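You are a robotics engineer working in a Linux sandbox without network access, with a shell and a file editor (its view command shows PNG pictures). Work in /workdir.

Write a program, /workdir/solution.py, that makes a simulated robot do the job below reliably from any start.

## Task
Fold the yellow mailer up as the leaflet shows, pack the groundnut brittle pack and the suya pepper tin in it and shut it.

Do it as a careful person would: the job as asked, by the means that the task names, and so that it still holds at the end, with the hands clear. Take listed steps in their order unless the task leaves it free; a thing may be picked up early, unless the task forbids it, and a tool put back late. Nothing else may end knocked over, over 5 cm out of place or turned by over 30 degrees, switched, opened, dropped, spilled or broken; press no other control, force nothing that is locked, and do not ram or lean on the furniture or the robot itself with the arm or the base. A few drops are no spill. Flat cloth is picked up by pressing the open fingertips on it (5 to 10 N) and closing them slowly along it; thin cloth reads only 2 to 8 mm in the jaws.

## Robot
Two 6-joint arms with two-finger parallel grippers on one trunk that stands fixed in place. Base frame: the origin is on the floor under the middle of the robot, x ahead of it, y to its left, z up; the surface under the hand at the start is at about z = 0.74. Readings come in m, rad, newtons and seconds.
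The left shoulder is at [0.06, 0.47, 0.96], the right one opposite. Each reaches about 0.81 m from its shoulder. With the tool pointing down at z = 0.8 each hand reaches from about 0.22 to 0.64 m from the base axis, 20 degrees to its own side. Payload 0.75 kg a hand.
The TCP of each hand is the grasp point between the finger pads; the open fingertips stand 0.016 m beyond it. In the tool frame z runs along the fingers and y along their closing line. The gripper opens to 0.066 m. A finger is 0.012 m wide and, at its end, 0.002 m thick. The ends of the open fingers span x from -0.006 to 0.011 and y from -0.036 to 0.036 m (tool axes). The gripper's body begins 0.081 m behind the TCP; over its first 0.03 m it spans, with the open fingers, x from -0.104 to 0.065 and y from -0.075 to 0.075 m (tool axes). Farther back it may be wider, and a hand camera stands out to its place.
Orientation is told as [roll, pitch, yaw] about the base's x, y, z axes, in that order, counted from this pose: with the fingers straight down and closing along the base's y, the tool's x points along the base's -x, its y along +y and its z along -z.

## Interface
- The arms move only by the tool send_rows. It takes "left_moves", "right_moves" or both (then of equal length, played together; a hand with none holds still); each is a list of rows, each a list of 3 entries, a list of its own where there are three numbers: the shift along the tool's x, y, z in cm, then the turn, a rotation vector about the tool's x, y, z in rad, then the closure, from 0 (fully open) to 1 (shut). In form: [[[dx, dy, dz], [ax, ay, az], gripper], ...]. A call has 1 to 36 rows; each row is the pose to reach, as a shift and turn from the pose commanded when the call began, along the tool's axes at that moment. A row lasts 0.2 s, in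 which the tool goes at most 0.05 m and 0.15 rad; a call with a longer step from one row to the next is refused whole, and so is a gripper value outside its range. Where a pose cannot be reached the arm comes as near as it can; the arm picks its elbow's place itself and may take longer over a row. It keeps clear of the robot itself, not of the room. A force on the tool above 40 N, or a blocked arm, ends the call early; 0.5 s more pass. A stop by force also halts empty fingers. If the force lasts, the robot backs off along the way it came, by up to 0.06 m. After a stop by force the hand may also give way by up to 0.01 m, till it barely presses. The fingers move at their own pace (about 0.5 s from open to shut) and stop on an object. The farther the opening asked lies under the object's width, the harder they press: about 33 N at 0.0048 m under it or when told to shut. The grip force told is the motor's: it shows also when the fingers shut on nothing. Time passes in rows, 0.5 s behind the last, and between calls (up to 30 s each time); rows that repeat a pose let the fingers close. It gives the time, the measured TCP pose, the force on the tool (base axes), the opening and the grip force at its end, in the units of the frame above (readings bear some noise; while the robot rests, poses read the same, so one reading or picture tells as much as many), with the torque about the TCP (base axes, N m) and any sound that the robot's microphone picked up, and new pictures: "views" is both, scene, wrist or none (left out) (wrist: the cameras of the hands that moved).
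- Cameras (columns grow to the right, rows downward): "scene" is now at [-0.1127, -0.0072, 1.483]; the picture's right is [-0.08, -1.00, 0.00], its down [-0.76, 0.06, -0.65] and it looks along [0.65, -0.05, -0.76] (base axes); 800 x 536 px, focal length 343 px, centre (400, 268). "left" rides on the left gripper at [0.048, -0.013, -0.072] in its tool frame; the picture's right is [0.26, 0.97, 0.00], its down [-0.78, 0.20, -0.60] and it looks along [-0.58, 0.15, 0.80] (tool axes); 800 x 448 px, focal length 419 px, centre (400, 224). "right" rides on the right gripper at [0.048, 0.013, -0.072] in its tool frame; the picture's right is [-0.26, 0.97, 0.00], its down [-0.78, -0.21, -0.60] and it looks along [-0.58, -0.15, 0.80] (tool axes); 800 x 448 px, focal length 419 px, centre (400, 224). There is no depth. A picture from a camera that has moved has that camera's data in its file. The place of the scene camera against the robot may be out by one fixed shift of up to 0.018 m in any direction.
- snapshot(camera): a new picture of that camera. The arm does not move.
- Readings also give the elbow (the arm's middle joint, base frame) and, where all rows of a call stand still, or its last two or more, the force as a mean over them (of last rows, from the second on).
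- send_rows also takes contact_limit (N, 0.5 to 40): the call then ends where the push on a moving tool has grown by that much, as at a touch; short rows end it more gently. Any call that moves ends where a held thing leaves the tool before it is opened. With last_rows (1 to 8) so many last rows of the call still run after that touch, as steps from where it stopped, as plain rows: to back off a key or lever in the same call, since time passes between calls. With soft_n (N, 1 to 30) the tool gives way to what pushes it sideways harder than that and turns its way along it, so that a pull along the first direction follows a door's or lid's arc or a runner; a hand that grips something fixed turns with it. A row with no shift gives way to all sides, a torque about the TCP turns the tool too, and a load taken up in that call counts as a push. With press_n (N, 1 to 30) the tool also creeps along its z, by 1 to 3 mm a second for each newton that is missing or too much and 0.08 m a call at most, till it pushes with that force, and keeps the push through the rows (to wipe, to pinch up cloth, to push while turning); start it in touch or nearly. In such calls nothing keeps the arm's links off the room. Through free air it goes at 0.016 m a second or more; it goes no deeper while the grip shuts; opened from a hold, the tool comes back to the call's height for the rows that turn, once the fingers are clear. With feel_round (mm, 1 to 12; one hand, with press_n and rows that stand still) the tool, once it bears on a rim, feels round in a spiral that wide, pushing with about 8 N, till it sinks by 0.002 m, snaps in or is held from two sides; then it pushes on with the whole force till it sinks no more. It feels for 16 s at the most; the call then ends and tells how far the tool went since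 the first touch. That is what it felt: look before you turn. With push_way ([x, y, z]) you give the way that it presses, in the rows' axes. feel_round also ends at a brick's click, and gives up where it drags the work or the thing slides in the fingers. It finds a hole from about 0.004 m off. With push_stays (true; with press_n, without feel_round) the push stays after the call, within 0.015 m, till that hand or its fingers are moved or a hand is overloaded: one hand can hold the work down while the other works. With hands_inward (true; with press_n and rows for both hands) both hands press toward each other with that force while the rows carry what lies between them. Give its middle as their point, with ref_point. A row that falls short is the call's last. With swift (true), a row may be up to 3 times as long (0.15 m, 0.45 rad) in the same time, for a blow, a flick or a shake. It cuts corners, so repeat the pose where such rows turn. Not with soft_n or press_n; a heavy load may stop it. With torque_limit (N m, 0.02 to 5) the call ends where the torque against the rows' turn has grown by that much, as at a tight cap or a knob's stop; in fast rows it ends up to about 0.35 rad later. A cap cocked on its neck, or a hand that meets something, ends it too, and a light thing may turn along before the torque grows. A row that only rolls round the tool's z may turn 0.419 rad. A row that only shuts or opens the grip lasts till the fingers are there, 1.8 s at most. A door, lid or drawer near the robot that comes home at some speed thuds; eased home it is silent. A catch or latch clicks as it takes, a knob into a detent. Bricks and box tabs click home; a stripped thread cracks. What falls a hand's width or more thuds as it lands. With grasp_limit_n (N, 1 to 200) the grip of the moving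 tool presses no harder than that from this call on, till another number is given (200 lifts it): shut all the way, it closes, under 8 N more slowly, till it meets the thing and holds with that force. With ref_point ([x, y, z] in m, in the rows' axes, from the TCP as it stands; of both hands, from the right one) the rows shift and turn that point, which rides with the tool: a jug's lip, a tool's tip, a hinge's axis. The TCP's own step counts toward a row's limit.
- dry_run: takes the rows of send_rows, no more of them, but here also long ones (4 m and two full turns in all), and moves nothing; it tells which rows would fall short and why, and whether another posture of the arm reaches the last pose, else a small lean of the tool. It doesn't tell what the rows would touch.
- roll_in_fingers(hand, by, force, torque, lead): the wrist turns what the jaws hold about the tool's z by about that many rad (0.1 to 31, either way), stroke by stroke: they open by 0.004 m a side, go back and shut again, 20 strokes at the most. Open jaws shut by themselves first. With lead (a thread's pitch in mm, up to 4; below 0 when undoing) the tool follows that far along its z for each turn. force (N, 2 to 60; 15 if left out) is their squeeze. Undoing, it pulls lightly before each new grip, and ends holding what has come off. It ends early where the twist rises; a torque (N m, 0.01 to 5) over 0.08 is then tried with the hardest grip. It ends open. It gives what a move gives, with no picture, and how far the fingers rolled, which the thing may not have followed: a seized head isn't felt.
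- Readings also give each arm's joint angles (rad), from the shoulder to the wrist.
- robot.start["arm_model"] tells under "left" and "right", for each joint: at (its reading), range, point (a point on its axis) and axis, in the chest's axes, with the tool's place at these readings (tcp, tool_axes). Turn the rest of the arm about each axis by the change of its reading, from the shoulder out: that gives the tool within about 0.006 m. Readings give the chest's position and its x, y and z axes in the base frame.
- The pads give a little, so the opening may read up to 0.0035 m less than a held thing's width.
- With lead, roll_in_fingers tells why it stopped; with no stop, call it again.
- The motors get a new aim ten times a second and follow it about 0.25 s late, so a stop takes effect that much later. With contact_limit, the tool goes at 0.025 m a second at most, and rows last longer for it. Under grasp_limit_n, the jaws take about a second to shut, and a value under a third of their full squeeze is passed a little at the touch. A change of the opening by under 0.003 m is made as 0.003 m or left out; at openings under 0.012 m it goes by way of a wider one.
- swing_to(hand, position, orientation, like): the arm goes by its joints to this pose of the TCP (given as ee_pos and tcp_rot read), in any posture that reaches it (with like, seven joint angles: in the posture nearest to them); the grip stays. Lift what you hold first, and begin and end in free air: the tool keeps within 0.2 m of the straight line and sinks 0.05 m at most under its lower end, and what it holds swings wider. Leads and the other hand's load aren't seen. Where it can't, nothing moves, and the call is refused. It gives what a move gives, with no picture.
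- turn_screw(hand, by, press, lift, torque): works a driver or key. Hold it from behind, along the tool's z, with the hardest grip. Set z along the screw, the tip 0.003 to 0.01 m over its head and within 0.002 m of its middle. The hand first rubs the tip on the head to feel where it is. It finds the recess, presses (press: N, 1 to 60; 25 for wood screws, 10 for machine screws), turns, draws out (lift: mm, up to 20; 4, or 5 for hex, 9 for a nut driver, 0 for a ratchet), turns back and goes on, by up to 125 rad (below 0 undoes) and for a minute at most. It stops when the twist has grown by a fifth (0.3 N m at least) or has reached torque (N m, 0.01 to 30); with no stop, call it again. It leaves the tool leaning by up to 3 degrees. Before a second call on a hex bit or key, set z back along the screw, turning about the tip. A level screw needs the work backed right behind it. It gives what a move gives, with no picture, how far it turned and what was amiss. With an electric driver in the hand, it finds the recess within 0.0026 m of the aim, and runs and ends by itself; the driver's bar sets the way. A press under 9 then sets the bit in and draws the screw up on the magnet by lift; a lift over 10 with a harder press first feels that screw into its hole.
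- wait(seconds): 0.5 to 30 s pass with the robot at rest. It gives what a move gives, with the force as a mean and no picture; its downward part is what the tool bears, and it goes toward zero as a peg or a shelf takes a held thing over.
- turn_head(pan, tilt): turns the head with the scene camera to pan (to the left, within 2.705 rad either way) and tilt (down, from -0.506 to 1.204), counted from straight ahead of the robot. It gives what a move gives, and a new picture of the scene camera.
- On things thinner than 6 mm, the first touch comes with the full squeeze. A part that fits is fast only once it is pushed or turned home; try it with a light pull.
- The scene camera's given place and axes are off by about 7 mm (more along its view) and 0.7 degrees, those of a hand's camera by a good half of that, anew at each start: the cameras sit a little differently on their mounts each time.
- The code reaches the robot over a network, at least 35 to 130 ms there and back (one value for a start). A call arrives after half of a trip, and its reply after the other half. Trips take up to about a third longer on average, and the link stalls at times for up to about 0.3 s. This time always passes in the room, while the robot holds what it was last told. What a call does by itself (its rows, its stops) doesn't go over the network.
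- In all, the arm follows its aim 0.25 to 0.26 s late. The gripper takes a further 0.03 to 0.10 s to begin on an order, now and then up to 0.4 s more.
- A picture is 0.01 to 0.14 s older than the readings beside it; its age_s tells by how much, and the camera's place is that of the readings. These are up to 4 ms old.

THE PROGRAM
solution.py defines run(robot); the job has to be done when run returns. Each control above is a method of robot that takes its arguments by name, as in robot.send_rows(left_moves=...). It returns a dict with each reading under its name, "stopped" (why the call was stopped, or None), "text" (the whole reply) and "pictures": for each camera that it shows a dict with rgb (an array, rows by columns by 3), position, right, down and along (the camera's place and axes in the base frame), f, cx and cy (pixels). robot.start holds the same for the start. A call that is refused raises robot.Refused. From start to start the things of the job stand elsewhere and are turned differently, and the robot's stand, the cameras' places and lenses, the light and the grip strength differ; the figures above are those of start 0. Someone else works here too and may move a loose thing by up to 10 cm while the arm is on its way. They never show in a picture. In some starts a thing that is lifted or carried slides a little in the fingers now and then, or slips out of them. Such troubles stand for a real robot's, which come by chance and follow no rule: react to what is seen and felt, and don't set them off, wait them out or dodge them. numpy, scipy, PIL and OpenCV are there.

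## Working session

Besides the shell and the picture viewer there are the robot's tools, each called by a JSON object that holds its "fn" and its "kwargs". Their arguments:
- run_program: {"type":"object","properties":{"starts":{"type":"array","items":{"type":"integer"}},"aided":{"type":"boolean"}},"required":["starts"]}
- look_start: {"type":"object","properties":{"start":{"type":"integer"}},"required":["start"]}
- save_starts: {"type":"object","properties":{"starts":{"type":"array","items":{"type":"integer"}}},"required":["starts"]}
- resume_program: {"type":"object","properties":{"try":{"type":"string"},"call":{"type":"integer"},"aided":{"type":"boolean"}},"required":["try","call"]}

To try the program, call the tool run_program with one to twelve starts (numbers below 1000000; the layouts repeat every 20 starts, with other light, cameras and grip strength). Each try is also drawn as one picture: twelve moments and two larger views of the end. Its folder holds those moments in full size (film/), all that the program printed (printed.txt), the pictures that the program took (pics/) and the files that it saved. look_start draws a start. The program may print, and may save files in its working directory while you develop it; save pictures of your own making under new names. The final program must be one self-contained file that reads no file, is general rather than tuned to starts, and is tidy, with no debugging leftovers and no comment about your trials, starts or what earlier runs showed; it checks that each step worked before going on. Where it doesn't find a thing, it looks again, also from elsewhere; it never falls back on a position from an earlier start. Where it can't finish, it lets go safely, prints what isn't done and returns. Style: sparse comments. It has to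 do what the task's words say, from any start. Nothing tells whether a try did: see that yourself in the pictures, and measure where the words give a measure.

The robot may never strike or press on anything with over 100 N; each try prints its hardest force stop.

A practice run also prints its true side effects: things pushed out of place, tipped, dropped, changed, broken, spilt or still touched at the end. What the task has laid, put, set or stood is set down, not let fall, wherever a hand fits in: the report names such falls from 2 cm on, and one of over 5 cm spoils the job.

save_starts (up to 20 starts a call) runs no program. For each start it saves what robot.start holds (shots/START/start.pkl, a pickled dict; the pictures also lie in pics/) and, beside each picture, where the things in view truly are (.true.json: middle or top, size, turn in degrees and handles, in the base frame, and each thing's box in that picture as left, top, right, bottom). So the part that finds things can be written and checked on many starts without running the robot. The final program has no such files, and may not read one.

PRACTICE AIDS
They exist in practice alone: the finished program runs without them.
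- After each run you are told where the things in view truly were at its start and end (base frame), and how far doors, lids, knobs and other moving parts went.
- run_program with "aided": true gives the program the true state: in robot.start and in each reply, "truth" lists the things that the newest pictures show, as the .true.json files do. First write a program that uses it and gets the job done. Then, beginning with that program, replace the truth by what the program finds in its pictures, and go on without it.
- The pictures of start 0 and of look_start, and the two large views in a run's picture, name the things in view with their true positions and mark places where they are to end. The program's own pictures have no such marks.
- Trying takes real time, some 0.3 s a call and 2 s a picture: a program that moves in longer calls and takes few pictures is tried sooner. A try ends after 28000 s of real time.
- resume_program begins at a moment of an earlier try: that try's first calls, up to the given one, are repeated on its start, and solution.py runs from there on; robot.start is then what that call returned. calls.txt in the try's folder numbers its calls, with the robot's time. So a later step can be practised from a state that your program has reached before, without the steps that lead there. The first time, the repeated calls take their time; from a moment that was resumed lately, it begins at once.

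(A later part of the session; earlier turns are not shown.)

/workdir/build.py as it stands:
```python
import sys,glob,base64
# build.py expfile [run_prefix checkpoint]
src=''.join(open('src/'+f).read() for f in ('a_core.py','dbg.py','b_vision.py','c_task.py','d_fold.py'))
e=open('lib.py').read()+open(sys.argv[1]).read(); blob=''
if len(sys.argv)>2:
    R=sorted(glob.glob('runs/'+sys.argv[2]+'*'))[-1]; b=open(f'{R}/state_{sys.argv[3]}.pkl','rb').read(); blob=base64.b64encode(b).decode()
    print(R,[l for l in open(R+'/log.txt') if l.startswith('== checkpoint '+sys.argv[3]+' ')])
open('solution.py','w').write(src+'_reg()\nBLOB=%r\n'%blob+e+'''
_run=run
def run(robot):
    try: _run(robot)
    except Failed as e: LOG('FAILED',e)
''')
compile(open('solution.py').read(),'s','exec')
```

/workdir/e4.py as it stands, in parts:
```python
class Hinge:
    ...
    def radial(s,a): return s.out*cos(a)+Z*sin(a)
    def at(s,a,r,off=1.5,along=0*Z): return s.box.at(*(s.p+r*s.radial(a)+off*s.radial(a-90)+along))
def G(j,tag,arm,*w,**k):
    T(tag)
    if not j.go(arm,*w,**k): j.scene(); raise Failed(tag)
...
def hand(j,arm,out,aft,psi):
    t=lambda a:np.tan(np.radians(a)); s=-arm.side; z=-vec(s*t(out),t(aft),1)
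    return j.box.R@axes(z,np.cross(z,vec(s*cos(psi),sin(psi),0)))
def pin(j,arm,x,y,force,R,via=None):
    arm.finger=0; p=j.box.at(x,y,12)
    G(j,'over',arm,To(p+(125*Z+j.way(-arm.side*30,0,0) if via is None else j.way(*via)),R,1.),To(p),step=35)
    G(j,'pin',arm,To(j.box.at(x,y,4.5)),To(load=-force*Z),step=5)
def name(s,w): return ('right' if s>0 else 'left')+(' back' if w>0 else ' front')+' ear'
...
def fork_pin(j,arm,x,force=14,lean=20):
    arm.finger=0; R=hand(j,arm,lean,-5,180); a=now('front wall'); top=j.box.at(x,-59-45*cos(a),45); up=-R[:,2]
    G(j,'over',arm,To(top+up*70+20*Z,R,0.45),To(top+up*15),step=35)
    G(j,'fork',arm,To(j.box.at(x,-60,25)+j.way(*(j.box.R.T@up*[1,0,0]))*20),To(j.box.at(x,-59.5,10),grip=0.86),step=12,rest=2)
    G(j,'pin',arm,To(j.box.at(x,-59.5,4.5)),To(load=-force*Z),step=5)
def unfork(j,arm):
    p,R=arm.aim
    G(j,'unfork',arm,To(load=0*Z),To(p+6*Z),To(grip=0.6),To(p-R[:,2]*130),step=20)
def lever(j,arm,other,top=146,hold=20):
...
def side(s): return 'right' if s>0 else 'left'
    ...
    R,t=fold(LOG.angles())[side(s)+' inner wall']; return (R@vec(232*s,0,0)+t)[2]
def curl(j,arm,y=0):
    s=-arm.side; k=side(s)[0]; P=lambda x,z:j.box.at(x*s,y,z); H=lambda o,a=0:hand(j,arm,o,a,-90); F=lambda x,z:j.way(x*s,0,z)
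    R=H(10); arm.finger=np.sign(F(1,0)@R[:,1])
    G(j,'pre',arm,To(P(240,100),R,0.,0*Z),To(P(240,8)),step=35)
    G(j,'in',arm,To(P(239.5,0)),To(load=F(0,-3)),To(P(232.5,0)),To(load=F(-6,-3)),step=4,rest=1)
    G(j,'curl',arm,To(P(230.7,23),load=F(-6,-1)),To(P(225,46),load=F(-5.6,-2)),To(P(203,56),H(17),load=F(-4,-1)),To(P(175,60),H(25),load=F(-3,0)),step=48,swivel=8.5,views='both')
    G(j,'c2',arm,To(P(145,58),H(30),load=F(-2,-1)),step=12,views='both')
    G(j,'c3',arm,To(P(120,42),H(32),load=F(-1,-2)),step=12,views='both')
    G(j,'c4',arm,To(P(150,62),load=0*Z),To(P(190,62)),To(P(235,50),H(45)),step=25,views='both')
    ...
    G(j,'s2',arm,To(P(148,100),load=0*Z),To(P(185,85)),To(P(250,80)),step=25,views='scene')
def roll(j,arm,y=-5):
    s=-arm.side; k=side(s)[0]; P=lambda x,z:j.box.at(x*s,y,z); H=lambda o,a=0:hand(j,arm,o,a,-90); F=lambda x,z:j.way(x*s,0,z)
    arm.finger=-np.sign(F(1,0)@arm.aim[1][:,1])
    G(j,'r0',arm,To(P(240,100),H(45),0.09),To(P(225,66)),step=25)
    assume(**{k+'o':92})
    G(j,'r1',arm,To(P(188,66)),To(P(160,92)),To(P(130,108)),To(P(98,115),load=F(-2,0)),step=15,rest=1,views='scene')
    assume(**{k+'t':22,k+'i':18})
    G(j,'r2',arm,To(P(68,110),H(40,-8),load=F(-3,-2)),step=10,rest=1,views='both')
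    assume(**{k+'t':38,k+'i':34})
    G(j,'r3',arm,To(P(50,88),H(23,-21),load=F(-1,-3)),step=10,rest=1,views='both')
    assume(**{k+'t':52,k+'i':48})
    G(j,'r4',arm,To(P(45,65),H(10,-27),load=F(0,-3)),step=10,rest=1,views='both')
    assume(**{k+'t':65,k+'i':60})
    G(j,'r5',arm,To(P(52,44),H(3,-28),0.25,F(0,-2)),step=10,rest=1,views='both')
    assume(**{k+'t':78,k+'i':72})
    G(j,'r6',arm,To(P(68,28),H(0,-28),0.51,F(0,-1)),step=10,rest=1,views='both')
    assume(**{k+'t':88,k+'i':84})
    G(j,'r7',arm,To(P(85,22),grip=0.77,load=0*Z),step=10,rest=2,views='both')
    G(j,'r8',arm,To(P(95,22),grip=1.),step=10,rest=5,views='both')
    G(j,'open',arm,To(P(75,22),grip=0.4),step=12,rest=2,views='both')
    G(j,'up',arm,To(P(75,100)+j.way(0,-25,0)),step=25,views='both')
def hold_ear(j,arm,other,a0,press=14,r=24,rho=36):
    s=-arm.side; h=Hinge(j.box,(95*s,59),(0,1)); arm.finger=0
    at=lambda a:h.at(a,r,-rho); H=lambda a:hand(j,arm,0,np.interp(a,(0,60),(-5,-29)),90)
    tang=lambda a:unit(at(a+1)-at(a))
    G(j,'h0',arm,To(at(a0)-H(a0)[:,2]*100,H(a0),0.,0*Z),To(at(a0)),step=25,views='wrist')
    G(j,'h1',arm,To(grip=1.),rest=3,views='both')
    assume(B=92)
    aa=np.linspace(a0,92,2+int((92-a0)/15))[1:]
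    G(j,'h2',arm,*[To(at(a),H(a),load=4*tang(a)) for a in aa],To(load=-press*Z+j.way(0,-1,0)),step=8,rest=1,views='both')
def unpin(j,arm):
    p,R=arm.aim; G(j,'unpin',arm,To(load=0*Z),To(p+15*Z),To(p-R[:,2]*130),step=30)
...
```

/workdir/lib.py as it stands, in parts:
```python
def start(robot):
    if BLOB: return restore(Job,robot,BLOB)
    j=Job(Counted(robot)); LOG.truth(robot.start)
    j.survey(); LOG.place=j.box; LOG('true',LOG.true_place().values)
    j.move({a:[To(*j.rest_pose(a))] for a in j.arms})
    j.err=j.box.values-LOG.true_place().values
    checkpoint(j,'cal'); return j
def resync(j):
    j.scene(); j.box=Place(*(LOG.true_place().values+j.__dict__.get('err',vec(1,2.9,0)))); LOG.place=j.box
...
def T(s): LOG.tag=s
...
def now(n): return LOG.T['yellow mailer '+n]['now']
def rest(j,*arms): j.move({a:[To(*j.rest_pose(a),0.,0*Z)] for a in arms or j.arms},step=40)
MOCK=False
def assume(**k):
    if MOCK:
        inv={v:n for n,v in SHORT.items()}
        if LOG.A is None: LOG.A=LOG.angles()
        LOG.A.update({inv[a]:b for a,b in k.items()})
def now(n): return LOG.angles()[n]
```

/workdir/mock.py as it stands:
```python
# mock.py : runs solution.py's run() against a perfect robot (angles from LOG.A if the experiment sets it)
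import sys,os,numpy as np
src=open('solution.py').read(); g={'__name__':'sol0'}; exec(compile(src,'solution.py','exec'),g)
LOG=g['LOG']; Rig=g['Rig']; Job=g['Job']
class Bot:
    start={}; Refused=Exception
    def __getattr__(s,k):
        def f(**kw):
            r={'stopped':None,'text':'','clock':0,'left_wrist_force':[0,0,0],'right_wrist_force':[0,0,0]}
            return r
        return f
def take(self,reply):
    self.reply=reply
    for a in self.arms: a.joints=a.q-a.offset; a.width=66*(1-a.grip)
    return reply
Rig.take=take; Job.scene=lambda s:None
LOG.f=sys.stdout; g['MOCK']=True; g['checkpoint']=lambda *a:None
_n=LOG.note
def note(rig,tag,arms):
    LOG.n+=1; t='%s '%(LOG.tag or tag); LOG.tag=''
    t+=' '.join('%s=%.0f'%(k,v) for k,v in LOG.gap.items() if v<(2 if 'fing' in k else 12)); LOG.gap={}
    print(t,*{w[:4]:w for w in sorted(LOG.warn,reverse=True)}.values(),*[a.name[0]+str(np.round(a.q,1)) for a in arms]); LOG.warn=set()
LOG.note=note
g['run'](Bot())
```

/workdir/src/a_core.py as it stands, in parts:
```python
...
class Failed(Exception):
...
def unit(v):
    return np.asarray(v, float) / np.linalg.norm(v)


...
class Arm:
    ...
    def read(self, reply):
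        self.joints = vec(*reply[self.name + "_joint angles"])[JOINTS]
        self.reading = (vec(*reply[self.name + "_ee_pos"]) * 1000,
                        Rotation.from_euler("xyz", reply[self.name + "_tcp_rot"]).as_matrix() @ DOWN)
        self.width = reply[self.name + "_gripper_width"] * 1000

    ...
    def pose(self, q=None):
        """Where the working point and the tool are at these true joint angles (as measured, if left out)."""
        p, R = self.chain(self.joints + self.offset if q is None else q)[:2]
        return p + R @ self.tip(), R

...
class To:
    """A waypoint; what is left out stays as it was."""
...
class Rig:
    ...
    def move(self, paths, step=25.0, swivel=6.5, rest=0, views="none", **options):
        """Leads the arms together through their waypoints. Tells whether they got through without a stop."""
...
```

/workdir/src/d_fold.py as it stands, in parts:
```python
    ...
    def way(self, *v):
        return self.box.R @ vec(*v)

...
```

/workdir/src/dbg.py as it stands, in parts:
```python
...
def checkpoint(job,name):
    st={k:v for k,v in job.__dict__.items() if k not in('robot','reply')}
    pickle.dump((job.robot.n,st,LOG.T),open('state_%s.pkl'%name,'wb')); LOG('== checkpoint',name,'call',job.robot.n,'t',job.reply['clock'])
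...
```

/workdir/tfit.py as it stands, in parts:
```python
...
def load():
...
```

View /workdir/m1.png

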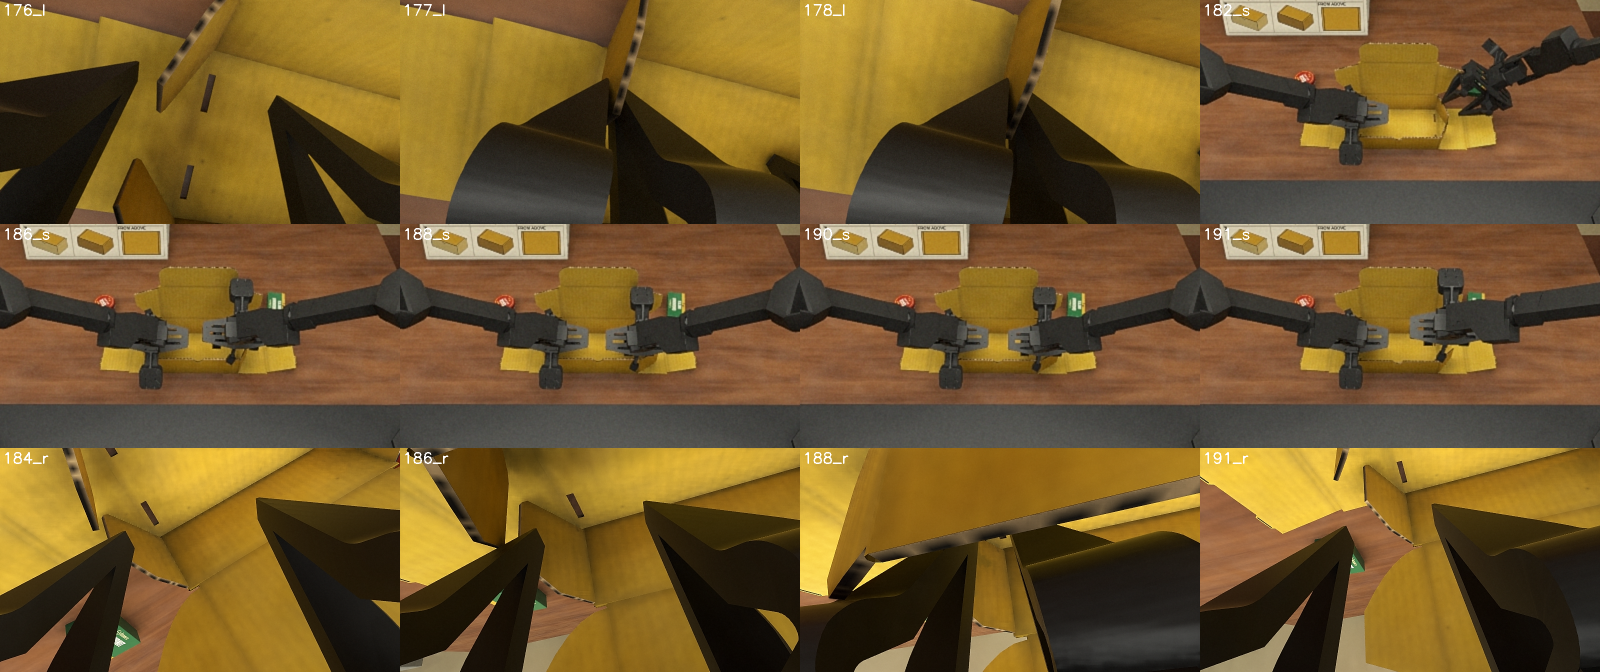

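```bash
cd /workdir
python3 - <<'E'
s=open('p1.py').read()
a=s.index('def curl'); b=s.index('def roll')
s=s[:a]+'''def raise_flap(j,arm,y=0):
    s=-arm.side; k=side(s)[0]; P=lambda x,z:j.box.at(x*s,y,z); H=lambda o,a=0:hand(j,arm,o,a,-90); F=lambda x,z:j.way(x*s,0,z)
    R=H(10); arm.finger=np.sign(F(1,0)@R[:,1])
    for i in range(3):
        G(j,'pre',arm,To(P(240,130),R,0.,0*Z),To(P(240,8)),step=35)
        G(j,'in',arm,To(P(239.5,0)),To(load=F(0,-3)),To(P(232.5,0)),To(load=F(-6,-3)),step=4,rest=1)
        G(j,'curl',arm,To(P(230.7,23),load=F(-6,-1)),To(P(225,46),load=F(-5.6,-2)),To(P(203,56),H(17),load=F(-4,-1)),To(P(180,72),H(28),load=F(-2,0)),step=48,swivel=8.5,views='both')
        if MOCK or now(side(s)+' outer wall')>10: break
    assume(**{k+'o':88})
    G(j,'s1',arm,To(P(148,100),H(45)),To(P(108,112)),To(P(85,113),load=F(-3,0)),step=15,rest=1,views='scene')
    assume(**{k+'o':45})
    G(j,'s2',arm,To(P(108,112),load=0*Z),To(P(148,100)),To(P(185,85)),To(P(250,80)),step=25,views='scene')
def front_ear(j,arm):
    s=-arm.side; k=side(s)[0]+'fe'; R=hand(j,arm,20,0,180); P=lambda x,y,z=25:j.box.at(x*s,y,z); arm.finger=np.sign(j.way(0,1,0)@R[:,1])
    G(j,'f0',arm,To(P(160,-88,110),R,0.21,0*Z),To(P(132,-88)),step=30)
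    assume(**{k:90})
    G(j,'f1',arm,To(P(130,-62)),To(P(120,-35)),To(P(98,-18),load=j.way(-s,0,0)),step=12,rest=1,views='both')
    assume(**{k:150})
    G(j,'f2',arm,To(P(72,-24)),To(P(62,-36),load=j.way(0,-1.5,0)),step=12,rest=1,views='both')
    G(j,'f3',arm,To(P(62,-53),grip=0.85,load=0*Z),step=12,rest=4,views='both')
    assume(**{k:90})
    G(j,'f4',arm,To(P(62,-36),grip=0.21),To(P(75,-22)),To(P(100,-18)),To(P(118,-22)),To(P(150,-22,110)),step=15,views='both')
def back_ear(j,arm,top=168):
    s=-arm.side; k=side(s)[0]+'be'; h=Hinge(j.box,(95*s,86),(s,0)); o=j.way(s,0,0); H=lambda o:hand(j,arm,o,0,-90); R=H(10); arm.finger=np.sign(o@R[:,1])
    e=lambda a:h.at(a,53.8); n=lambda a:j.way(*h.radial(a+90))
    for i in range(3):
        G(j,'pre',arm,To(e(0)+7*o+120*Z,R,0.,0*Z),To(e(0)+7*o+8*Z),step=35)
        G(j,'in',arm,To(e(0)+7*o),To(load=-3*Z),To(e(0)),To(load=-6*o-3*Z),step=4,rest=1)
        G(j,'lift',arm,*[To(e(a),load=-6*j.way(*h.radial(a))) for a in (20,40)],To(h.at(58,45),H(16),load=-3*o),To(h.at(80,39),H(22),load=1.5*n(80)),step=48,swivel=8.5,views='both')
        if MOCK or now(name(s,1))>20: break
    assume(**{k:top})
    G(j,'over',arm,*[To(h.at(a,36),load=2*n(a)) for a in (105,130,150,top)],step=12,rest=3,views='both')
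    assume(**{k:90})
    G(j,'back',arm,*[To(h.at(a,37),load=0*Z) for a in (150,125,100,75)],To(h.at(72,40)+100*Z+20*o),step=15,views='both')
'''+s[b:]
s=s.replace("R=hand(j,arm,lean,-5,180)","R=hand(j,arm,lean,-2,180)").replace("    G(j,'pin',arm,To(j.box.at(x,-59.5,4.5)),To(load=-force*Z),step=5)","    G(j,'pin',arm,To(j.box.at(x,-59.5,4.5)),To(load=-force*Z),To(grip=1.),step=5,rest=2)")
s=s.replace("G(j,'unfork',arm,To(load=0*Z),To(p+6*Z),To(grip=0.6),To(p-R[:,2]*130),step=20)","G(j,'unfork',arm,To(grip=0.6),step=8,rest=2); G(j,'off',arm,To(load=0*Z),To(p+6*Z),To(p-R[:,2]*130),step=20)")
a=s.index("    aa=np.linspace(a0,92"); b=s.index('def unpin')
s=s[:a]+'''    pl=other.load.copy(); T('h2')
    aa=((10,9),(25,6),(45,5),(65,4),(80,4),(92,4))
    if not j.move({arm:[To(at(a),H(a),load=f*tang(a)) for a,f in aa]+[To(load=-press*Z+j.way(0,-1,0))],other:[To(load=pl-0.6*f*tang(a)*[1,1,0]) for a,f in aa]+[To(load=pl)]},step=8,rest=1,views='both'): raise Failed('h2')
'''+s[b:]
s=s.replace("r=24,rho=36","r=27,rho=36").replace("To(P(240,100),H(45),0.09),To(P(225,66))","To(P(250,110),H(45),0.09),To(P(228,70))")
open('p1.py','w').write(s)
E
cat p1.py > e4.py; cat >> e4.py <<'E'
def run(robot):
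    j=start(robot); L,R=j.arms; assume(F=86)
    fork_pin(j,L,-35,18); resync(j)
    front_ear(j,R); checkpoint(j,'rfe'); back_ear(j,R); checkpoint(j,'rbe'); raise_flap(j,R); unfork(j,L); rest(j); checkpoint(j,'right')
    fork_pin(j,R,35,18); resync(j)
    front_ear(j,L); back_ear(j,L); unfork(j,R); rest(j); resync(j); checkpoint(j,'left')
    pin(j,R,42,24,20,hand(j,R,20,-24,90),via=(40,-50,125)); checkpoint(j,'pinned')
    hold_ear(j,L,R,0); unpin(j,R); rest(j,R); checkpoint(j,'held')
    roll(j,R); checkpoint(j,'roll')
E
python3 build.py e4.py 024 front; python3 mock.py
```

```text
runs/024_start12 ['== checkpoint front call 47 t 125.6\n']
over  l[1.  0.5 1.8 0.3 0.6 2.3]
fork  l[1.  0.6 1.8 0.4 0.5 2.2]
pin l:fing/F=0 l[1.  0.6 1.8 0.4 0.5 2.2]
f0  DECK right 14 r[1.  0.3 2.2 0.6 0.3 2. ]
f1 r:fing/rfe=0 r[0.9 0.5 2.  0.5 0.5 2. ]
f2  r[1.  0.5 1.9 0.4 0.5 2.2]
f3 r:fing/rfe=0 r[0.9 0.5 1.9 0.4 0.5 2.2]
f4 r:fing/rfe=0 r[0.8 0.2 2.1 0.4 0.7 2.1]
pre  r[0.7 0.7 1.5 0.2 0.8 0.6]
in  r[0.7 0.8 1.4 0.2 0.8 0.6]
lift  r[0.7 0.7 1.4 0.4 0.8 0.4]
over  r[0.7 0.8 1.2 0.4 0.8 0.5]
back r:fing/rbe=0 r[0.6 0.5 1.4 0.4 1.  0.5]
pre  r[0.6 0.5 2.  0.3 0.6 0.4]
in  r[0.7 0.5 2.  0.3 0.6 0.5]
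curl  r[0.6 0.3 2.  0.7 0.6 0.1]
s1 r:fing/ri=0 r[ 0.7  0.4  1.9  1.1  0.6 -0.2]
s2 r:fing/ri=2 r[ 0.3  0.2  2.3  1.2  0.8 -0.7]
unfork  l[1.  0.6 1.8 0.4 0.5 2.2]
off  l[0.9 0.3 1.9 0.3 0.7 2.3]
move  l[ 0.5 -0.1  2.1 -0.   1.2 -0.3] r[ 0.6 -0.1  2.1 -0.   1.2 -0.2]
over  r[1.  0.5 1.8 0.3 0.6 2.4]
fork r:hous/ri=2 r[1.  0.6 1.8 0.4 0.5 2.3]
pin r:hous/ri=0 r:fing/F=0 r[1.  0.6 1.8 0.4 0.4 2.3]
f0 l:fing/lfe=0 DECK left 14 l[0.9 0.4 2.2 0.6 0.3 1.9]
f1 l:fing/lfe=0 l[0.9 0.5 1.9 0.5 0.5 2. ]
f2  l[0.9 0.5 1.8 0.4 0.5 2.1]
f3 l:fing/lfe=0 l[0.9 0.5 1.8 0.4 0.5 2.1]
f4 l:fing/lfe=0 l[0.8 0.2 2.  0.4 0.7 2. ]
pre  l[0.7 0.8 1.4 0.2 0.9 0.6]
in  l[0.7 0.8 1.4 0.2 0.9 0.6]
lift  l[0.7 0.7 1.4 0.4 0.8 0.4]
over  l[0.8 0.9 1.2 0.4 0.9 0.5]
back l:fing/lbe=0 l[0.6 0.5 1.4 0.4 1.  0.5]
unfork r:hous/ri=0 r[1.  0.6 1.8 0.4 0.4 2.3]
off r:hous/ri=0 r[0.9 0.3 1.9 0.3 0.7 2.3]
move  l[ 0.6 -0.1  2.1 -0.   1.2 -0.2] r[ 0.5 -0.1  2.1 -0.   1.2 -0.3]
over r:rail/rfe=12 r:rail/rt=11 r:rail/ri=11 r[ 1.   0.7  1.8 -0.6  0.3 -1.5]
pin r:fing/rfe=1 r:rail/rfe=5 r:rail/ro=6 r:rail/rt=6 r:rail/ri=8 r[ 1.   0.7  1.8 -0.7  0.3 -1.5]
h0  l[ 0.8  0.8  1.2 -0.1  1.  -2.3]
h1 l:fing/lbe=0 l[ 0.8  0.8  1.2 -0.1  1.  -2.3]
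h2 l:fing/lid=0 l:rail/lid=0 l:cam/lid=11 l:hous/lid=8 l:wrist/lid=0 l:rail/tuck=6 l:hous/tuck=9 l:wrist/tuck=0 l:fing/lw=0 l:rail/lw=0 l:cam/lw=0 l:hous/lw=7 l:wrist/lw=0 hands=4 r:cam/lid=8 r:fing/rfe=1 r:rail/rfe=5 r:cam/rw=8 r:rail/ro=6 r:rail/rt=6 r:rail/ri=8 l:fing/B=0 l:fing/lbe=0 l:fing/lfe=2 l[ 1.1  0.6  1.7 -0.8  0.6 -1.5] r[ 1.   0.7  1.8 -0.7  0.3 -1.5]
unpin r:cam/lid=7 r:fing/rfe=1 r:rail/rfe=5 r:cam/rw=7 r:rail/ro=6 r:rail/rt=6 r:rail/ri=8 hands=5 r[ 1.   0.3  2.  -0.5  0.4 -1.6]
move  r[ 0.5 -0.1  2.1 -0.   1.2 -0.3]
r0  r[ 0.2  0.4  2.3  1.4  0.8 -1. ]
r1  r[ 0.6  0.4  2.1  1.3  0.6 -0.5]
r2  r[ 0.7  0.4  2.1  1.3  0.4 -0.3]
r3  r[ 1.   0.4  2.  -0.2  0.3  1.3]
r4 r:hous/tuck=9 r[ 1.1  0.5  1.8 -0.7  0.5  1.7]
r5  r[ 1.1  0.6  1.8 -0.7  0.7  1.7]
r6  r[ 1.1  0.6  1.8 -0.7  0.7  1.7]
r7 r:fing/ro=1 r:fing/ri=0 r[ 1.1  0.6  1.8 -0.8  0.7  1.7]
r8 r:fing/rfe=0 r:fing/ro=0 r:fing/ri=0 r:fing/rt=0 r[ 1.1  0.6  1.8 -0.8  0.7  1.7]
open r:fing/ri=0 r[ 1.1  0.6  1.8 -0.8  0.7  1.7]
up  r[ 1.1  0.4  1.8 -0.6  0.8  1.6]
```

```bash
cd /workdir && cat p1.py > e4.py; cat >> e4.py <<'E'
def run(robot):
    j=start(robot); L,R=j.arms; assume(F=86)
    fork_pin(j,L,-35,18); resync(j)
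    front_ear(j,R); checkpoint(j,'rfe'); back_ear(j,R); unfork(j,L); rest(j); checkpoint(j,'right')
    fork_pin(j,R,35,18); resync(j)
    front_ear(j,L); back_ear(j,L); unfork(j,R); rest(j); resync(j); checkpoint(j,'left')
    pin(j,R,38,24,20,hand(j,R,20,-24,90),via=(40,-50,125)); checkpoint(j,'pinned')
    hold_ear(j,L,R,0,18); unpin(j,R); rest(j,R); resync(j); checkpoint(j,'held')
    raise_flap(j,R); checkpoint(j,'flap')
    roll(j,R); checkpoint(j,'roll')
E
python3 build.py e4.py 024 front; python3 mock.py | tail -22 | cut -c1-200
```

```text
runs/024_start12 ['== checkpoint front call 47 t 125.6\n']
pin r:rail/rfe=4 r[ 1.   0.7  1.7 -0.6  0.3 -1.5]
h0  l[ 0.8  0.8  1.2 -0.1  1.  -2.3]
h1 l:fing/lbe=0 l[ 0.8  0.8  1.2 -0.1  1.  -2.3]
h2 l:fing/lid=0 l:rail/lid=0 l:cam/lid=11 l:hous/lid=8 l:wrist/lid=0 l:rail/tuck=6 l:hous/tuck=9 l:wrist/tuck=0 l:fing/lw=0 l:rail/lw=0 l:cam/lw=0 l:hous/lw=7 l:wrist/lw=0 hands=0 r:cam/lid=8 r:rail/r
unpin r:cam/lid=7 r:rail/rfe=4 r:cam/rw=7 hands=1 r[ 1.1  0.3  2.  -0.5  0.4 -1.6]
move  r[ 0.5 -0.1  2.1 -0.   1.2 -0.3]
pre  r[0.6 0.5 2.  0.3 0.6 0.4]
in  r[0.7 0.5 2.  0.3 0.6 0.5]
curl  r[0.6 0.3 2.  0.7 0.6 0.1]
s1 r:fing/ri=0 r[ 0.7  0.4  1.9  1.1  0.6 -0.2]
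s2 r:fing/ri=2 r[ 0.3  0.2  2.3  1.2  0.8 -0.7]
r0  r[ 0.2  0.4  2.3  1.4  0.8 -1. ]
r1  r[ 0.6  0.4  2.1  1.3  0.6 -0.5]
r2  r[ 0.7  0.4  2.1  1.3  0.4 -0.3]
r3  r[ 1.   0.4  2.  -0.2  0.3  1.3]
r4 r:hous/tuck=9 r[ 1.1  0.5  1.8 -0.7  0.5  1.7]
r5  r[ 1.1  0.6  1.8 -0.7  0.7  1.7]
r6  r[ 1.1  0.6  1.8 -0.7  0.7  1.7]
r7 r:fing/ro=1 r:fing/ri=0 r[ 1.1  0.6  1.8 -0.8  0.7  1.7]
r8 r:fing/rfe=0 r:fing/ro=0 r:fing/ri=0 r:fing/rt=0 r[ 1.1  0.6  1.8 -0.8  0.7  1.7]
open r:fing/ri=0 r[ 1.1  0.6  1.8 -0.8  0.7  1.7]
up  r[ 1.1  0.4  1.8 -0.6  0.8  1.6]
```

{"fn": "resume_program", "kwargs": {"try": "runs/024_start12", "call": 47, "aided": true}}

```text
start 12: the program ran to its end; ended at 290 s after 59 calls; force stops 0; side effects: parcel left back ear is still touched; picture: runs/037_start12/film.png
truly, at the start (base frame, m): yellow mailer middle [0.306, 0.016, 0.741], turned -81.0 degrees; groundnut brittle pack middle [0.485, -0.273, 0.749], turned -5.0 degrees; yellow mailer inside top [0.309, 0.016, 0.743], turned -81.0 degrees; suya pepper tin middle [0.513, 0.244, 0.749], turned 33.0 degrees; yellow mailer left back ear middle [0.375, 0.15, 0.741], turned to 0.0 degrees (shut 90.0, open 0.0); yellow mailer left lid wing middle [0.467, 0.155, 0.741], turned to 0.0 degrees (shut 90.0, open 0.0); yellow mailer right outer wall middle [0.327, -0.113, 0.741], turned to -0.0 degrees (shut 90.0, open 0.0); yellow mailer left outer wall middle [0.284, 0.145, 0.741], turned to -0.0 degrees (shut 90.0, open 0.0); yellow mailer right wall top middle [0.333, -0.149, 0.741], turned to 0.0 degrees (shut 90.0, open 0.0); yellow mailer back wall middle [0.396, 0.031, 0.741], turned to -0.0 degrees (shut 90.0, open 0.0); yellow mailer left wall top middle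 [0.278, 0.18, 0.741], turned to 0.0 degrees (shut 90.0, open 0.0); yellow mailer right inner wall middle [0.339, -0.184, 0.741], turned to 0.0 degrees (shut 90.0, open 0.0); yellow mailer right back ear middle [0.414, -0.089, 0.741], turned to 0.0 degrees (shut 90.0, open 0.0); yellow mailer lid middle [0.485, 0.045, 0.741], turned to -0.0 degrees (shut 90.0, open 0.0); yellow mailer left inner wall middle [0.273, 0.215, 0.741], turned to 0.0 degrees (shut 90.0, open 0.0); yellow mailer right front ear middle [0.236, -0.119, 0.741], turned to -0.0 degrees (shut 90.0, open 0.0)
truly, at the end (base frame, m): yellow mailer middle [0.344, -0.001, 0.742], turned -90.0 degrees; groundnut brittle pack middle [0.485, -0.273, 0.749], turned -5.0 degrees; yellow mailer inside top [0.348, -0.001, 0.743], turned -90.0 degrees; yellow mailer left back ear middle [0.42, 0.095, 0.778], turned to 88.5 degrees (shut 90.0, open 0.0); yellow mailer right inner wall middle [0.345, -0.11, 0.811], turned to 60.1 degrees (shut 90.0, open 0.0); yellow mailer right wall top middle [0.345, -0.139, 0.796], turned to 45.6 degrees (shut 90.0, open 0.0); yellow mailer left outer wall middle [0.343, 0.13, 0.742], turned to 0.3 degrees (shut 90.0, open 0.0); yellow mailer right outer wall middle [0.345, -0.12, 0.767], turned to 51.2 degrees (shut 90.0, open 0.0); yellow mailer left wall top middle [0.343, 0.166, 0.742], turned to 0.1 degrees (shut 90.0, open 0.0); yellow mailer back wall middle [0.433, 0.0, 0.755], turned to 24.1 degrees (shut 90.0, open 0.0); yellow mailer left lid wing middle [0.514, 0.112, 0.792], turned to 1.2 degrees (shut 90.0, open 0.0); yellow mailer right back ear middle [0.421, -0.095, 0.778], turned to 89.6 degrees (shut 90.0, open 0.0); yellow mailer left inner wall middle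 [0.342, 0.201, 0.742], turned to 0.0 degrees (shut 90.0, open 0.0); yellow mailer front wall middle [0.281, -0.001, 0.774], turned to 83.4 degrees (shut 90.0, open 0.0); yellow mailer lid middle [0.515, 0.0, 0.791], turned to -0.2 degrees (shut 90.0, open 0.0); yellow mailer right lid wing middle [0.516, -0.111, 0.792], turned to 0.1 degrees (shut 90.0, open 0.0)
truly, parts that move: yellow mailer left back ear turns from 90 (shut) to 0 (open) degrees: 0 at the start, 0 to 170.2 on the way, 88.5 at the end; yellow mailer left lid wing turns from 90 (shut) to 0 (open) degrees: 0 at the start, 0 to 1.2 on the way, 1.2 at the end; yellow mailer right outer wall turns from 90 (shut) to 0 (open) degrees: -0 at the start, -0 to 92.5 on the way, 51.2 at the end; yellow mailer left outer wall turns from 90 (shut) to 0 (open) degrees: -0 at the start, -0 to 0.4 on the way, 0.3 at the end; yellow mailer right wall top turns from 90 (shut) to 0 (open) degrees: 0 at the start, 0 to 82.9 on the way, 45.6 at the end; yellow mailer back wall turns from 90 (shut) to 0 (open) degrees: -0 at the start, -0.1 to 26.1 on the way, 24.1 at the end; yellow mailer left wall top turns from 90 (shut) to 0 (open) degrees: 0 at the start, 0 to 0.1 on the way, 0.1 at the end; yellow mailer right inner wall turns from 90 (shut) to 0 (open) degrees: 0 at the start, 0 to 110.7 on the way, 60.1 at the end
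```

```bash
cd /workdir && ./lg "" 260
```

```text
48 over |L p(-41 -65 58) e(-1 -0 -2) F(-5 -3 2) w36   # M(355 -4 741)y-91 t0 F=83 lfe=-12 rfe=-8 
49 fork |L p(-36 -60 10) e(-1 -0 0) F(-6 -3 3) w9   
50 pin |L p(-35 -58 4) e(-0 2 -1) F(-5 -3 21) w2   # M(355 -5 742)y-91 t0 F=88 lfe=-12 rfe=-8 
51 snap 
52 f0 |R p(132 -87 25) e(0 1 -0) F(3 -1 3) w51  DECK right 14  
53 f1 |R p(97 -20 26) e(-1 -2 1) F(6 -4 1) w51   # M(355 -5 742)y-91 t0 F=88 lfe=-12 rfe=96 
54 f2 |R p(59 -36 25) e(-3 -0 0) F(2 0 3) w51   # M(355 -5 742)y-91 t0 F=88 lfe=-12 rfe=152 
55 f3 |R p(61 -53 25) e(-1 -0 -0) F(4 -4 2) w10   # M(354 -5 742)y-91 t0 F=88 lfe=-12 rfe=170 
56 f4 |R p(149 -22 110) e(-1 0 -0) F(-5 4 -3) w52   # M(354 -5 742)y-91 t0 F=88 lfe=-12 rfe=92 
== checkpoint rfe call 56 t 153.4
57 pre |R p(157 86 8) e(1 -0 0) F(-0 2 3) w64   
58 in |R p(150 87 -0) e(1 1 -0) F(11 -5 5) w65   
59 lift |R p(102 91 54) e(-1 5 15) F(-2 3 7) w64   # M(356 -3 741)y-89 t0 F=88 lfe=-12 rfe=92 rbe=78 
60 over |R p(56 82 9) e(-4 -4 -1) F(7 -7 2) w66   # M(351 -8 742)y-93 t0 F=88 lfe=-12 rfe=92 rbe=171 
61 back |R p(128 86 140) e(-1 0 1) F(-2 1 -4) w66   # M(351 -8 742)y-93 t0 F=88 lfe=-12 rfe=92 rbe=91 
62 unfork |L p(-33 -65 3) e(3 -5 -1) F(-6 -5 21) w26   # M(356 -10 742)y-93 t0 F=83 lfe=-12 rfe=92 rbe=91 
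63 off |L p(-80 -62 127) e(1 2 1) F(6 3 -3) w26   # M(356 -11 742)y-93 t0 F=83 lfe=-12 rfe=92 rbe=91 
64 move |L p(-333 -32 192) e(0 2 2) F(3 6 -0) w66 |R p(326 -21 192) e(0 1 2) F(-4 4 -1) w66   
== checkpoint right call 64 t 177.5
65 over |R p(40 -65 60) e(-0 -0 1) F(6 -3 3) w36   
66 fork |R p(33 -59 9) e(-2 0 -1) F(5 -2 3) w8   
67 pin |R p(33 -58 3) e(-2 2 -1) F(2 -0 21) w2   # M(357 -10 742)y-93 t0 F=88 lfe=-12 rfe=92 rbe=91 
68 snap 
69 f0 |L p(-132 -90 27) e(-0 -2 2) F(-4 -3 3) w54   
70 f1 |L p(-98 -18 25) e(0 0 -0) F(-6 -4 1) w54   # M(357 -10 742)y-93 t0 F=88 lfe=94 rfe=92 rbe=91 
71 f2 |L p(-62 -37 25) e(-0 -1 0) F(-6 -4 2) w54   # M(357 -10 742)y-93 t0 F=88 lfe=152 rfe=92 rbe=91 
72 f3 |L p(-63 -51 25) e(-1 2 -0) F(-5 -4 1) w10   # M(357 -10 742)y-92 t0 F=88 lfe=169 rfe=92 rbe=91 
73 f4 |L p(-151 -24 110) e(-1 -2 -0) F(4 3 -4) w52   # M(357 -10 742)y-92 t0 F=88 lfe=92 rfe=92 rbe=91 
74 pre |L p(-157 85 8) e(-1 -1 0) F(2 2 2) w64   # M(357 -9 742)y-92 t0 F=88 lfe=92 rfe=92 rbe=91 
75 in |L p(-149 85 -0) e(-0 -1 -0) F(-9 -4 6) w65   
76 lift |L p(-102 85 42) e(1 -1 2) F(6 10 -2) w64   # M(357 -10 742)y-93 t0 F=88 lfe=92 rfe=92 lbe=81 rbe=91 
77 over |L p(-60 85 8) e(0 -1 -2) F(-8 -7 3) w64   # M(357 -10 742)y-93 t0 F=88 lfe=92 rfe=92 lbe=170 rbe=91 
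78 back |L p(-127 88 140) e(2 2 1) F(1 1 -4) w64   # M(357 -10 742)y-93 t0 F=88 lfe=92 rfe=92 lbe=90 rbe=91 
79 unfork |R p(29 -65 3) e(-4 -5 -2) F(7 -6 20) w26   # M(361 -8 742)y-93 t0 F=84 lfe=92 rfe=92 lbe=90 rbe=91 
80 off |R p(77 -64 128) e(0 -1 2) F(-6 4 -3) w26   # M(363 -7 742)y-93 t0 F=84 lfe=92 rfe=92 lbe=90 rbe=91 
81 move |L p(-337 -47 192) e(1 2 2) F(4 6 -0) w64 |R p(322 -12 192) e(-0 1 2) F(-4 5 0) w64   
82 snap 
== checkpoint left call 82 t 229.0
83 over |R p(38 25 13) e(0 1 1) F(4 -2 4) w0   
84 pin |R p(38 26 4) e(-0 2 -1) F(2 -3 21) w0 r:rail/rfe=4  # M(363 -7 741)y-93 t0 F=84 lfe=92 rfe=92 lbe=90 rbe=91 
== checkpoint pinned call 84 t 237.4
85 h0 |L p(-96 85 36) e(-1 -1 -2) F(1 -1 2) w64   
86 h1 |L p(-94 86 35) e(1 -0 -2) F(1 -0 2) w2   # M(363 -7 741)y-93 t0 F=84 lfe=92 rfe=92 lbe=88 rbe=91 
87 h2 |L p(-105 47 43) e(-10 25 16) F(-6 6 34) w2 |R p(34 21 3) e(-4 -3 -1) F(0 -2 21) w0 hands=0 r:rail/rfe=4  # M(352 -4 741)y-86 t0 F=82 B=26 lfe=92 rfe=96 lbe=87 rbe=91 
88 unpin |R p(79 -25 118) e(0 1 1) F(-5 3 -2) w0 r:rail/rfe=3 hands=1  # M(351 -4 741)y-87 t0 F=82 B=26 lfe=92 rfe=92 lbe=87 rbe=91 
89 move |R p(327 -19 191) e(1 -0 1) F(-2 3 -2) w66   # M(350 -3 742)y-87 t0 F=82 B=26 lfe=92 rfe=92 lbe=87 rbe=91 
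90 snap 
== checkpoint held call 90 t 257.1
91 pre |R p(240 -2 8) e(-0 -2 -0) F(-1 2 2) w66   # M(349 -3 742)y-88 t0 F=82 B=26 lfe=92 rfe=92 lbe=87 rbe=91 
92 in |R p(236 -1 0) e(3 -1 0) F(10 -5 13) w66   
93 curl |R p(179 -1 72) e(-1 -1 -0) F(-2 7 -3) w66   # M(348 -2 742)y-88 t0 F=82 B=26 lfe=92 rfe=92 lbe=88 rbe=91 ro=30 rt=17 ri=13 
94 s1 |R p(81 -3 115) e(-4 -3 2) F(4 -3 2) w66   # M(346 -2 742)y-89 t0 F=82 B=25 lfe=92 rfe=92 lbe=88 rbe=91 ro=89 rt=12 ri=9 
95 s2 |R p(249 -0 81) e(-1 -0 1) F(-3 6 -4) w66   # M(346 -2 742)y-89 t0 F=82 B=25 lfe=92 rfe=92 lbe=88 rbe=91 ro=42 rt=6 ri=4 
== checkpoint flap call 95 t 269.5
96 r0 |R p(227 -3 70) e(-1 2 0) F(1 -3 3) w62   
97 r1 |R p(97 -6 115) e(-1 -1 0) F(4 -4 2) w62   # M(345 -2 742)y-89 t0 F=82 B=25 lfe=92 rfe=92 lbe=88 rbe=91 ro=86 rt=8 ri=5 
98 r2 |R p(66 -6 110) e(-2 -1 -0) F(3 0 -4) w62   # M(345 -1 742)y-90 t0 F=82 B=25 lfe=92 rfe=108 lbe=88 rbe=92 ro=92 rt=19 ri=14 
99 r3 |R p(48 -6 87) e(-2 -1 -1) F(6 -3 2) w62   # M(344 -1 742)y-90 t0 F=82 B=25 lfe=92 rfe=108 lbe=88 rbe=92 ro=92 rt=51 ri=16 
100 r4 |R p(45 -6 63) e(1 -1 -2) F(6 -4 4) w62   # M(344 -1 742)y-90 t0 F=82 B=25 lfe=92 rfe=108 lbe=88 rbe=91 ro=91 rt=80 ri=17 
101 r5 |R p(49 -6 45) e(-3 -1 1) F(5 -3 4) w50   # M(344 -1 741)y-90 t0 F=82 B=25 lfe=92 rfe=108 lbe=88 rbe=91 ro=91 rt=80 ri=42 
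102 r6 |R p(67 -3 29) e(-1 2 1) F(6 -3 4) w31   # M(344 -1 741)y-90 t0 F=83 B=25 lfe=92 rfe=93 lbe=88 rbe=91 ro=90 rt=83 ri=70 
103 r7 |R p(81 -2 27) e(-4 3 5) F(-6 3 6) w16   # M(345 -1 741)y-89 t0 F=84 B=25 lfe=92 rfe=89 lbe=88 rbe=90 ro=89 rt=76 ri=95 
104 r8 |R p(93 -2 26) e(-2 3 4) F(-9 6 -3) w9   # M(345 -1 742)y-89 t0 F=83 B=24 lfe=92 rfe=90 lbe=88 rbe=90 ro=90 rt=69 ri=111 
105 open |R p(73 -4 25) e(-2 1 3) F(-2 1 -2) w40   # M(344 -1 742)y-89 t0 F=83 B=24 lfe=92 rfe=89 lbe=88 rbe=90 ro=89 rt=67 ri=95 
106 up |R p(75 -29 99) e(0 1 -1) F(-5 3 -3) w40   # M(344 -1 742)y-90 t0 F=83 B=24 lfe=92 rfe=89 lbe=88 rbe=90 ro=51 rt=46 ri=60 
== checkpoint roll call 106 t 290.2
```

```bash
cd /workdir
python3 - <<'E'
s=open('p1.py').read()
a=s.index('def hold_ear'); b=s.index('def unpin')
s=s[:a]+'''def hold_ear(j,arm,press=18,r=33,rho=36):
    s=-arm.side; h=Hinge(j.box,(95*s,59),(0,1)); arm.finger=0; a0=0 if MOCK else now('back wall')
    at=lambda a:h.at(a,r,-rho); tang=lambda a:unit(at(a+1)-at(a))
    for i in range(5):
        f0=8 if a0<20 else 14; a1=a0+f0+42; last=a1>=102
        if last: a1=94; f0=a1-a0-32
        H=lambda a:hand(j,arm,0,f0-(a-a0),90)
        assume(B=a0)
        G(j,'h0',arm,To(at(a0)+60*Z,H(a0),0.6,0*Z),To(at(a0)),step=25,swivel=8)
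        G(j,'h1',arm,To(grip=1.),rest=3,views='both')
        a1=min(a1,94); aa=np.linspace(a0,a1,5)[1:]
        for a in aa if MOCK else ():
            assume(B=a); G(j,'h2',arm,To(at(a),H(a)))
        G(j,'h2',arm,*[To(at(a),H(a),load=3*tang(a)-3*Z) for a in aa if not MOCK or a==a1],step=8,swivel=4,rest=1,views='both')
        if last: break
        a2=0.53*a1; assume(B=a2)
        G(j,'h3',arm,*[To(at(a),H(a),load=0*Z) for a in np.linspace(a1,a2+3,3)[1:]],step=12)
        G(j,'h4',arm,To(grip=0.6),rest=2,views='both')
        G(j,'h5',arm,To(at(a2)+60*Z),step=25)
        a0=a2 if MOCK else now('back wall')
    G(j,'h6',arm,To(load=-press*Z),step=8,rest=1,views='both')
'''+s[b:]
s=s.replace("    G(j,'open',arm,To(P(75,22),grip=0.4)","    G(j,'r9',arm,To(P(94,18),load=F(0,-10)),step=6,rest=2,views='both')\n    G(j,'r10',arm,To(P(94,14),load=F(0,-16)),step=6,rest=2,views='both')\n    G(j,'open',arm,To(P(94,20),load=0*Z),To(P(75,22),grip=0.4)")
open('p1.py','w').write(s)
E
cat p1.py > e4.py; cat >> e4.py <<'E'
def run(robot):
    j=start(robot); L,R=j.arms
    hold_ear(j,L); unpin(j,R); rest(j,R); resync(j); checkpoint(j,'held')
    raise_flap(j,R); checkpoint(j,'flap')
    roll(j,R); checkpoint(j,'roll')
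E
python3 build.py e4.py 037 pinned; python3 mock.py | head -34 | cut -c1-200
```

```text
runs/037_start12 ['== checkpoint pinned call 84 t 237.4\n']
h0  l[ 0.7  1.   0.8  0.1  1.4 -2.5]
h1 l:fing/lbe=0 l[ 0.7  1.   0.8  0.1  1.4 -2.5]
h2 l:fing/lbe=0 l[ 0.8  0.8  1.1 -0.1  1.1 -2.4]
h2 l:fing/lbe=0 l[ 0.9  0.7  1.4 -0.3  0.8 -2.1]
h2 l:fing/lbe=0 l[ 1.   0.6  1.6 -0.7  0.7 -1.8]
h2 l:fing/lbe=0 l[ 1.   0.6  1.7 -1.2  0.7 -1.2]
h2 l:fing/lbe=0 l[ 1.   0.6  1.7 -1.2  0.7 -1.2]
h3 l:fing/lbe=0 l[ 0.9  0.7  1.5 -0.4  0.8 -2. ]
h4  l[ 0.9  0.7  1.5 -0.4  0.8 -2. ]
h5  l[ 0.9  0.6  1.4 -0.4  0.9 -2.1]
h0  l[ 0.7  1.   0.7  0.2  1.5 -2.5]
h1 l:fing/lbe=0 l[ 0.7  1.   0.7  0.2  1.5 -2.5]
h2 l:fing/lbe=0 l[ 0.8  0.8  1.2 -0.   1.2 -2.4]
h2 l:fing/lbe=0 l[ 0.9  0.7  1.5 -0.2  0.9 -2.2]
h2 l:fing/lbe=0 l[ 1.   0.6  1.7 -0.7  0.7 -1.7]
h2 l:fing/lbe=0 l:fing/lfe=1 l[ 1.1  0.6  1.8 -1.2  0.7 -1.1]
h2 l:fing/lfe=1 l:fing/lbe=0 l[ 1.1  0.6  1.8 -1.2  0.7 -1.1]
h3 l:fing/lbe=0 l[ 0.8  0.7  1.3 -0.1  1.  -2.3]
h4  l[ 0.8  0.7  1.3 -0.1  1.  -2.3]
h5  l[ 0.8  0.7  1.2 -0.1  1.2 -2.3]
h0  l[ 0.7  1.   0.9  0.2  1.5 -2.5]
h1 l:fing/lbe=0 l[ 0.7  1.   0.9  0.2  1.5 -2.5]
h2 l:fing/lbe=0 l[ 0.8  0.8  1.2  0.   1.2 -2.4]
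h2 l:fing/lbe=0 l[ 0.9  0.7  1.5 -0.2  0.9 -2.2]
h2 l:fing/lbe=0 l[ 1.   0.6  1.6 -0.5  0.7 -1.8]
h2 l:fing/lbe=0 l:fing/lfe=0 l[ 1.1  0.6  1.8 -1.   0.6 -1.3]
h2 l:fing/lfe=0 l:fing/lbe=0 l[ 1.1  0.6  1.8 -1.   0.6 -1.3]
h3 l:fing/lbe=0 l[ 0.8  0.8  1.1  0.1  1.2 -2.4]
h4  l[ 0.8  0.8  1.1  0.1  1.2 -2.4]
h5  l[ 0.8  0.8  1.1  0.1  1.4 -2.4]
h0  l[ 0.8  0.9  1.   0.1  1.4 -2.5]
h1 l:fing/lbe=0 l[ 0.8  0.9  1.   0.1  1.4 -2.5]
h2 l:fing/lbe=0 l:cam/lw=7 l[ 0.8  0.8  1.2  0.   1.1 -2.4]
h2 l:fing/lbe=0 l:cam/lw=7 l[ 0.9  0.7  1.5 -0.2  0.9 -2.2]
```

```bash
cd /workdir && sed -i 's/last=a1>=102/last=a0>=42/; s/f0=a1-a0-32/f0=a1-a0-33/' p1.py e4.py && python3 build.py e4.py 037 pinned
```

```text
runs/037_start12 ['== checkpoint pinned call 84 t 237.4\n']
```

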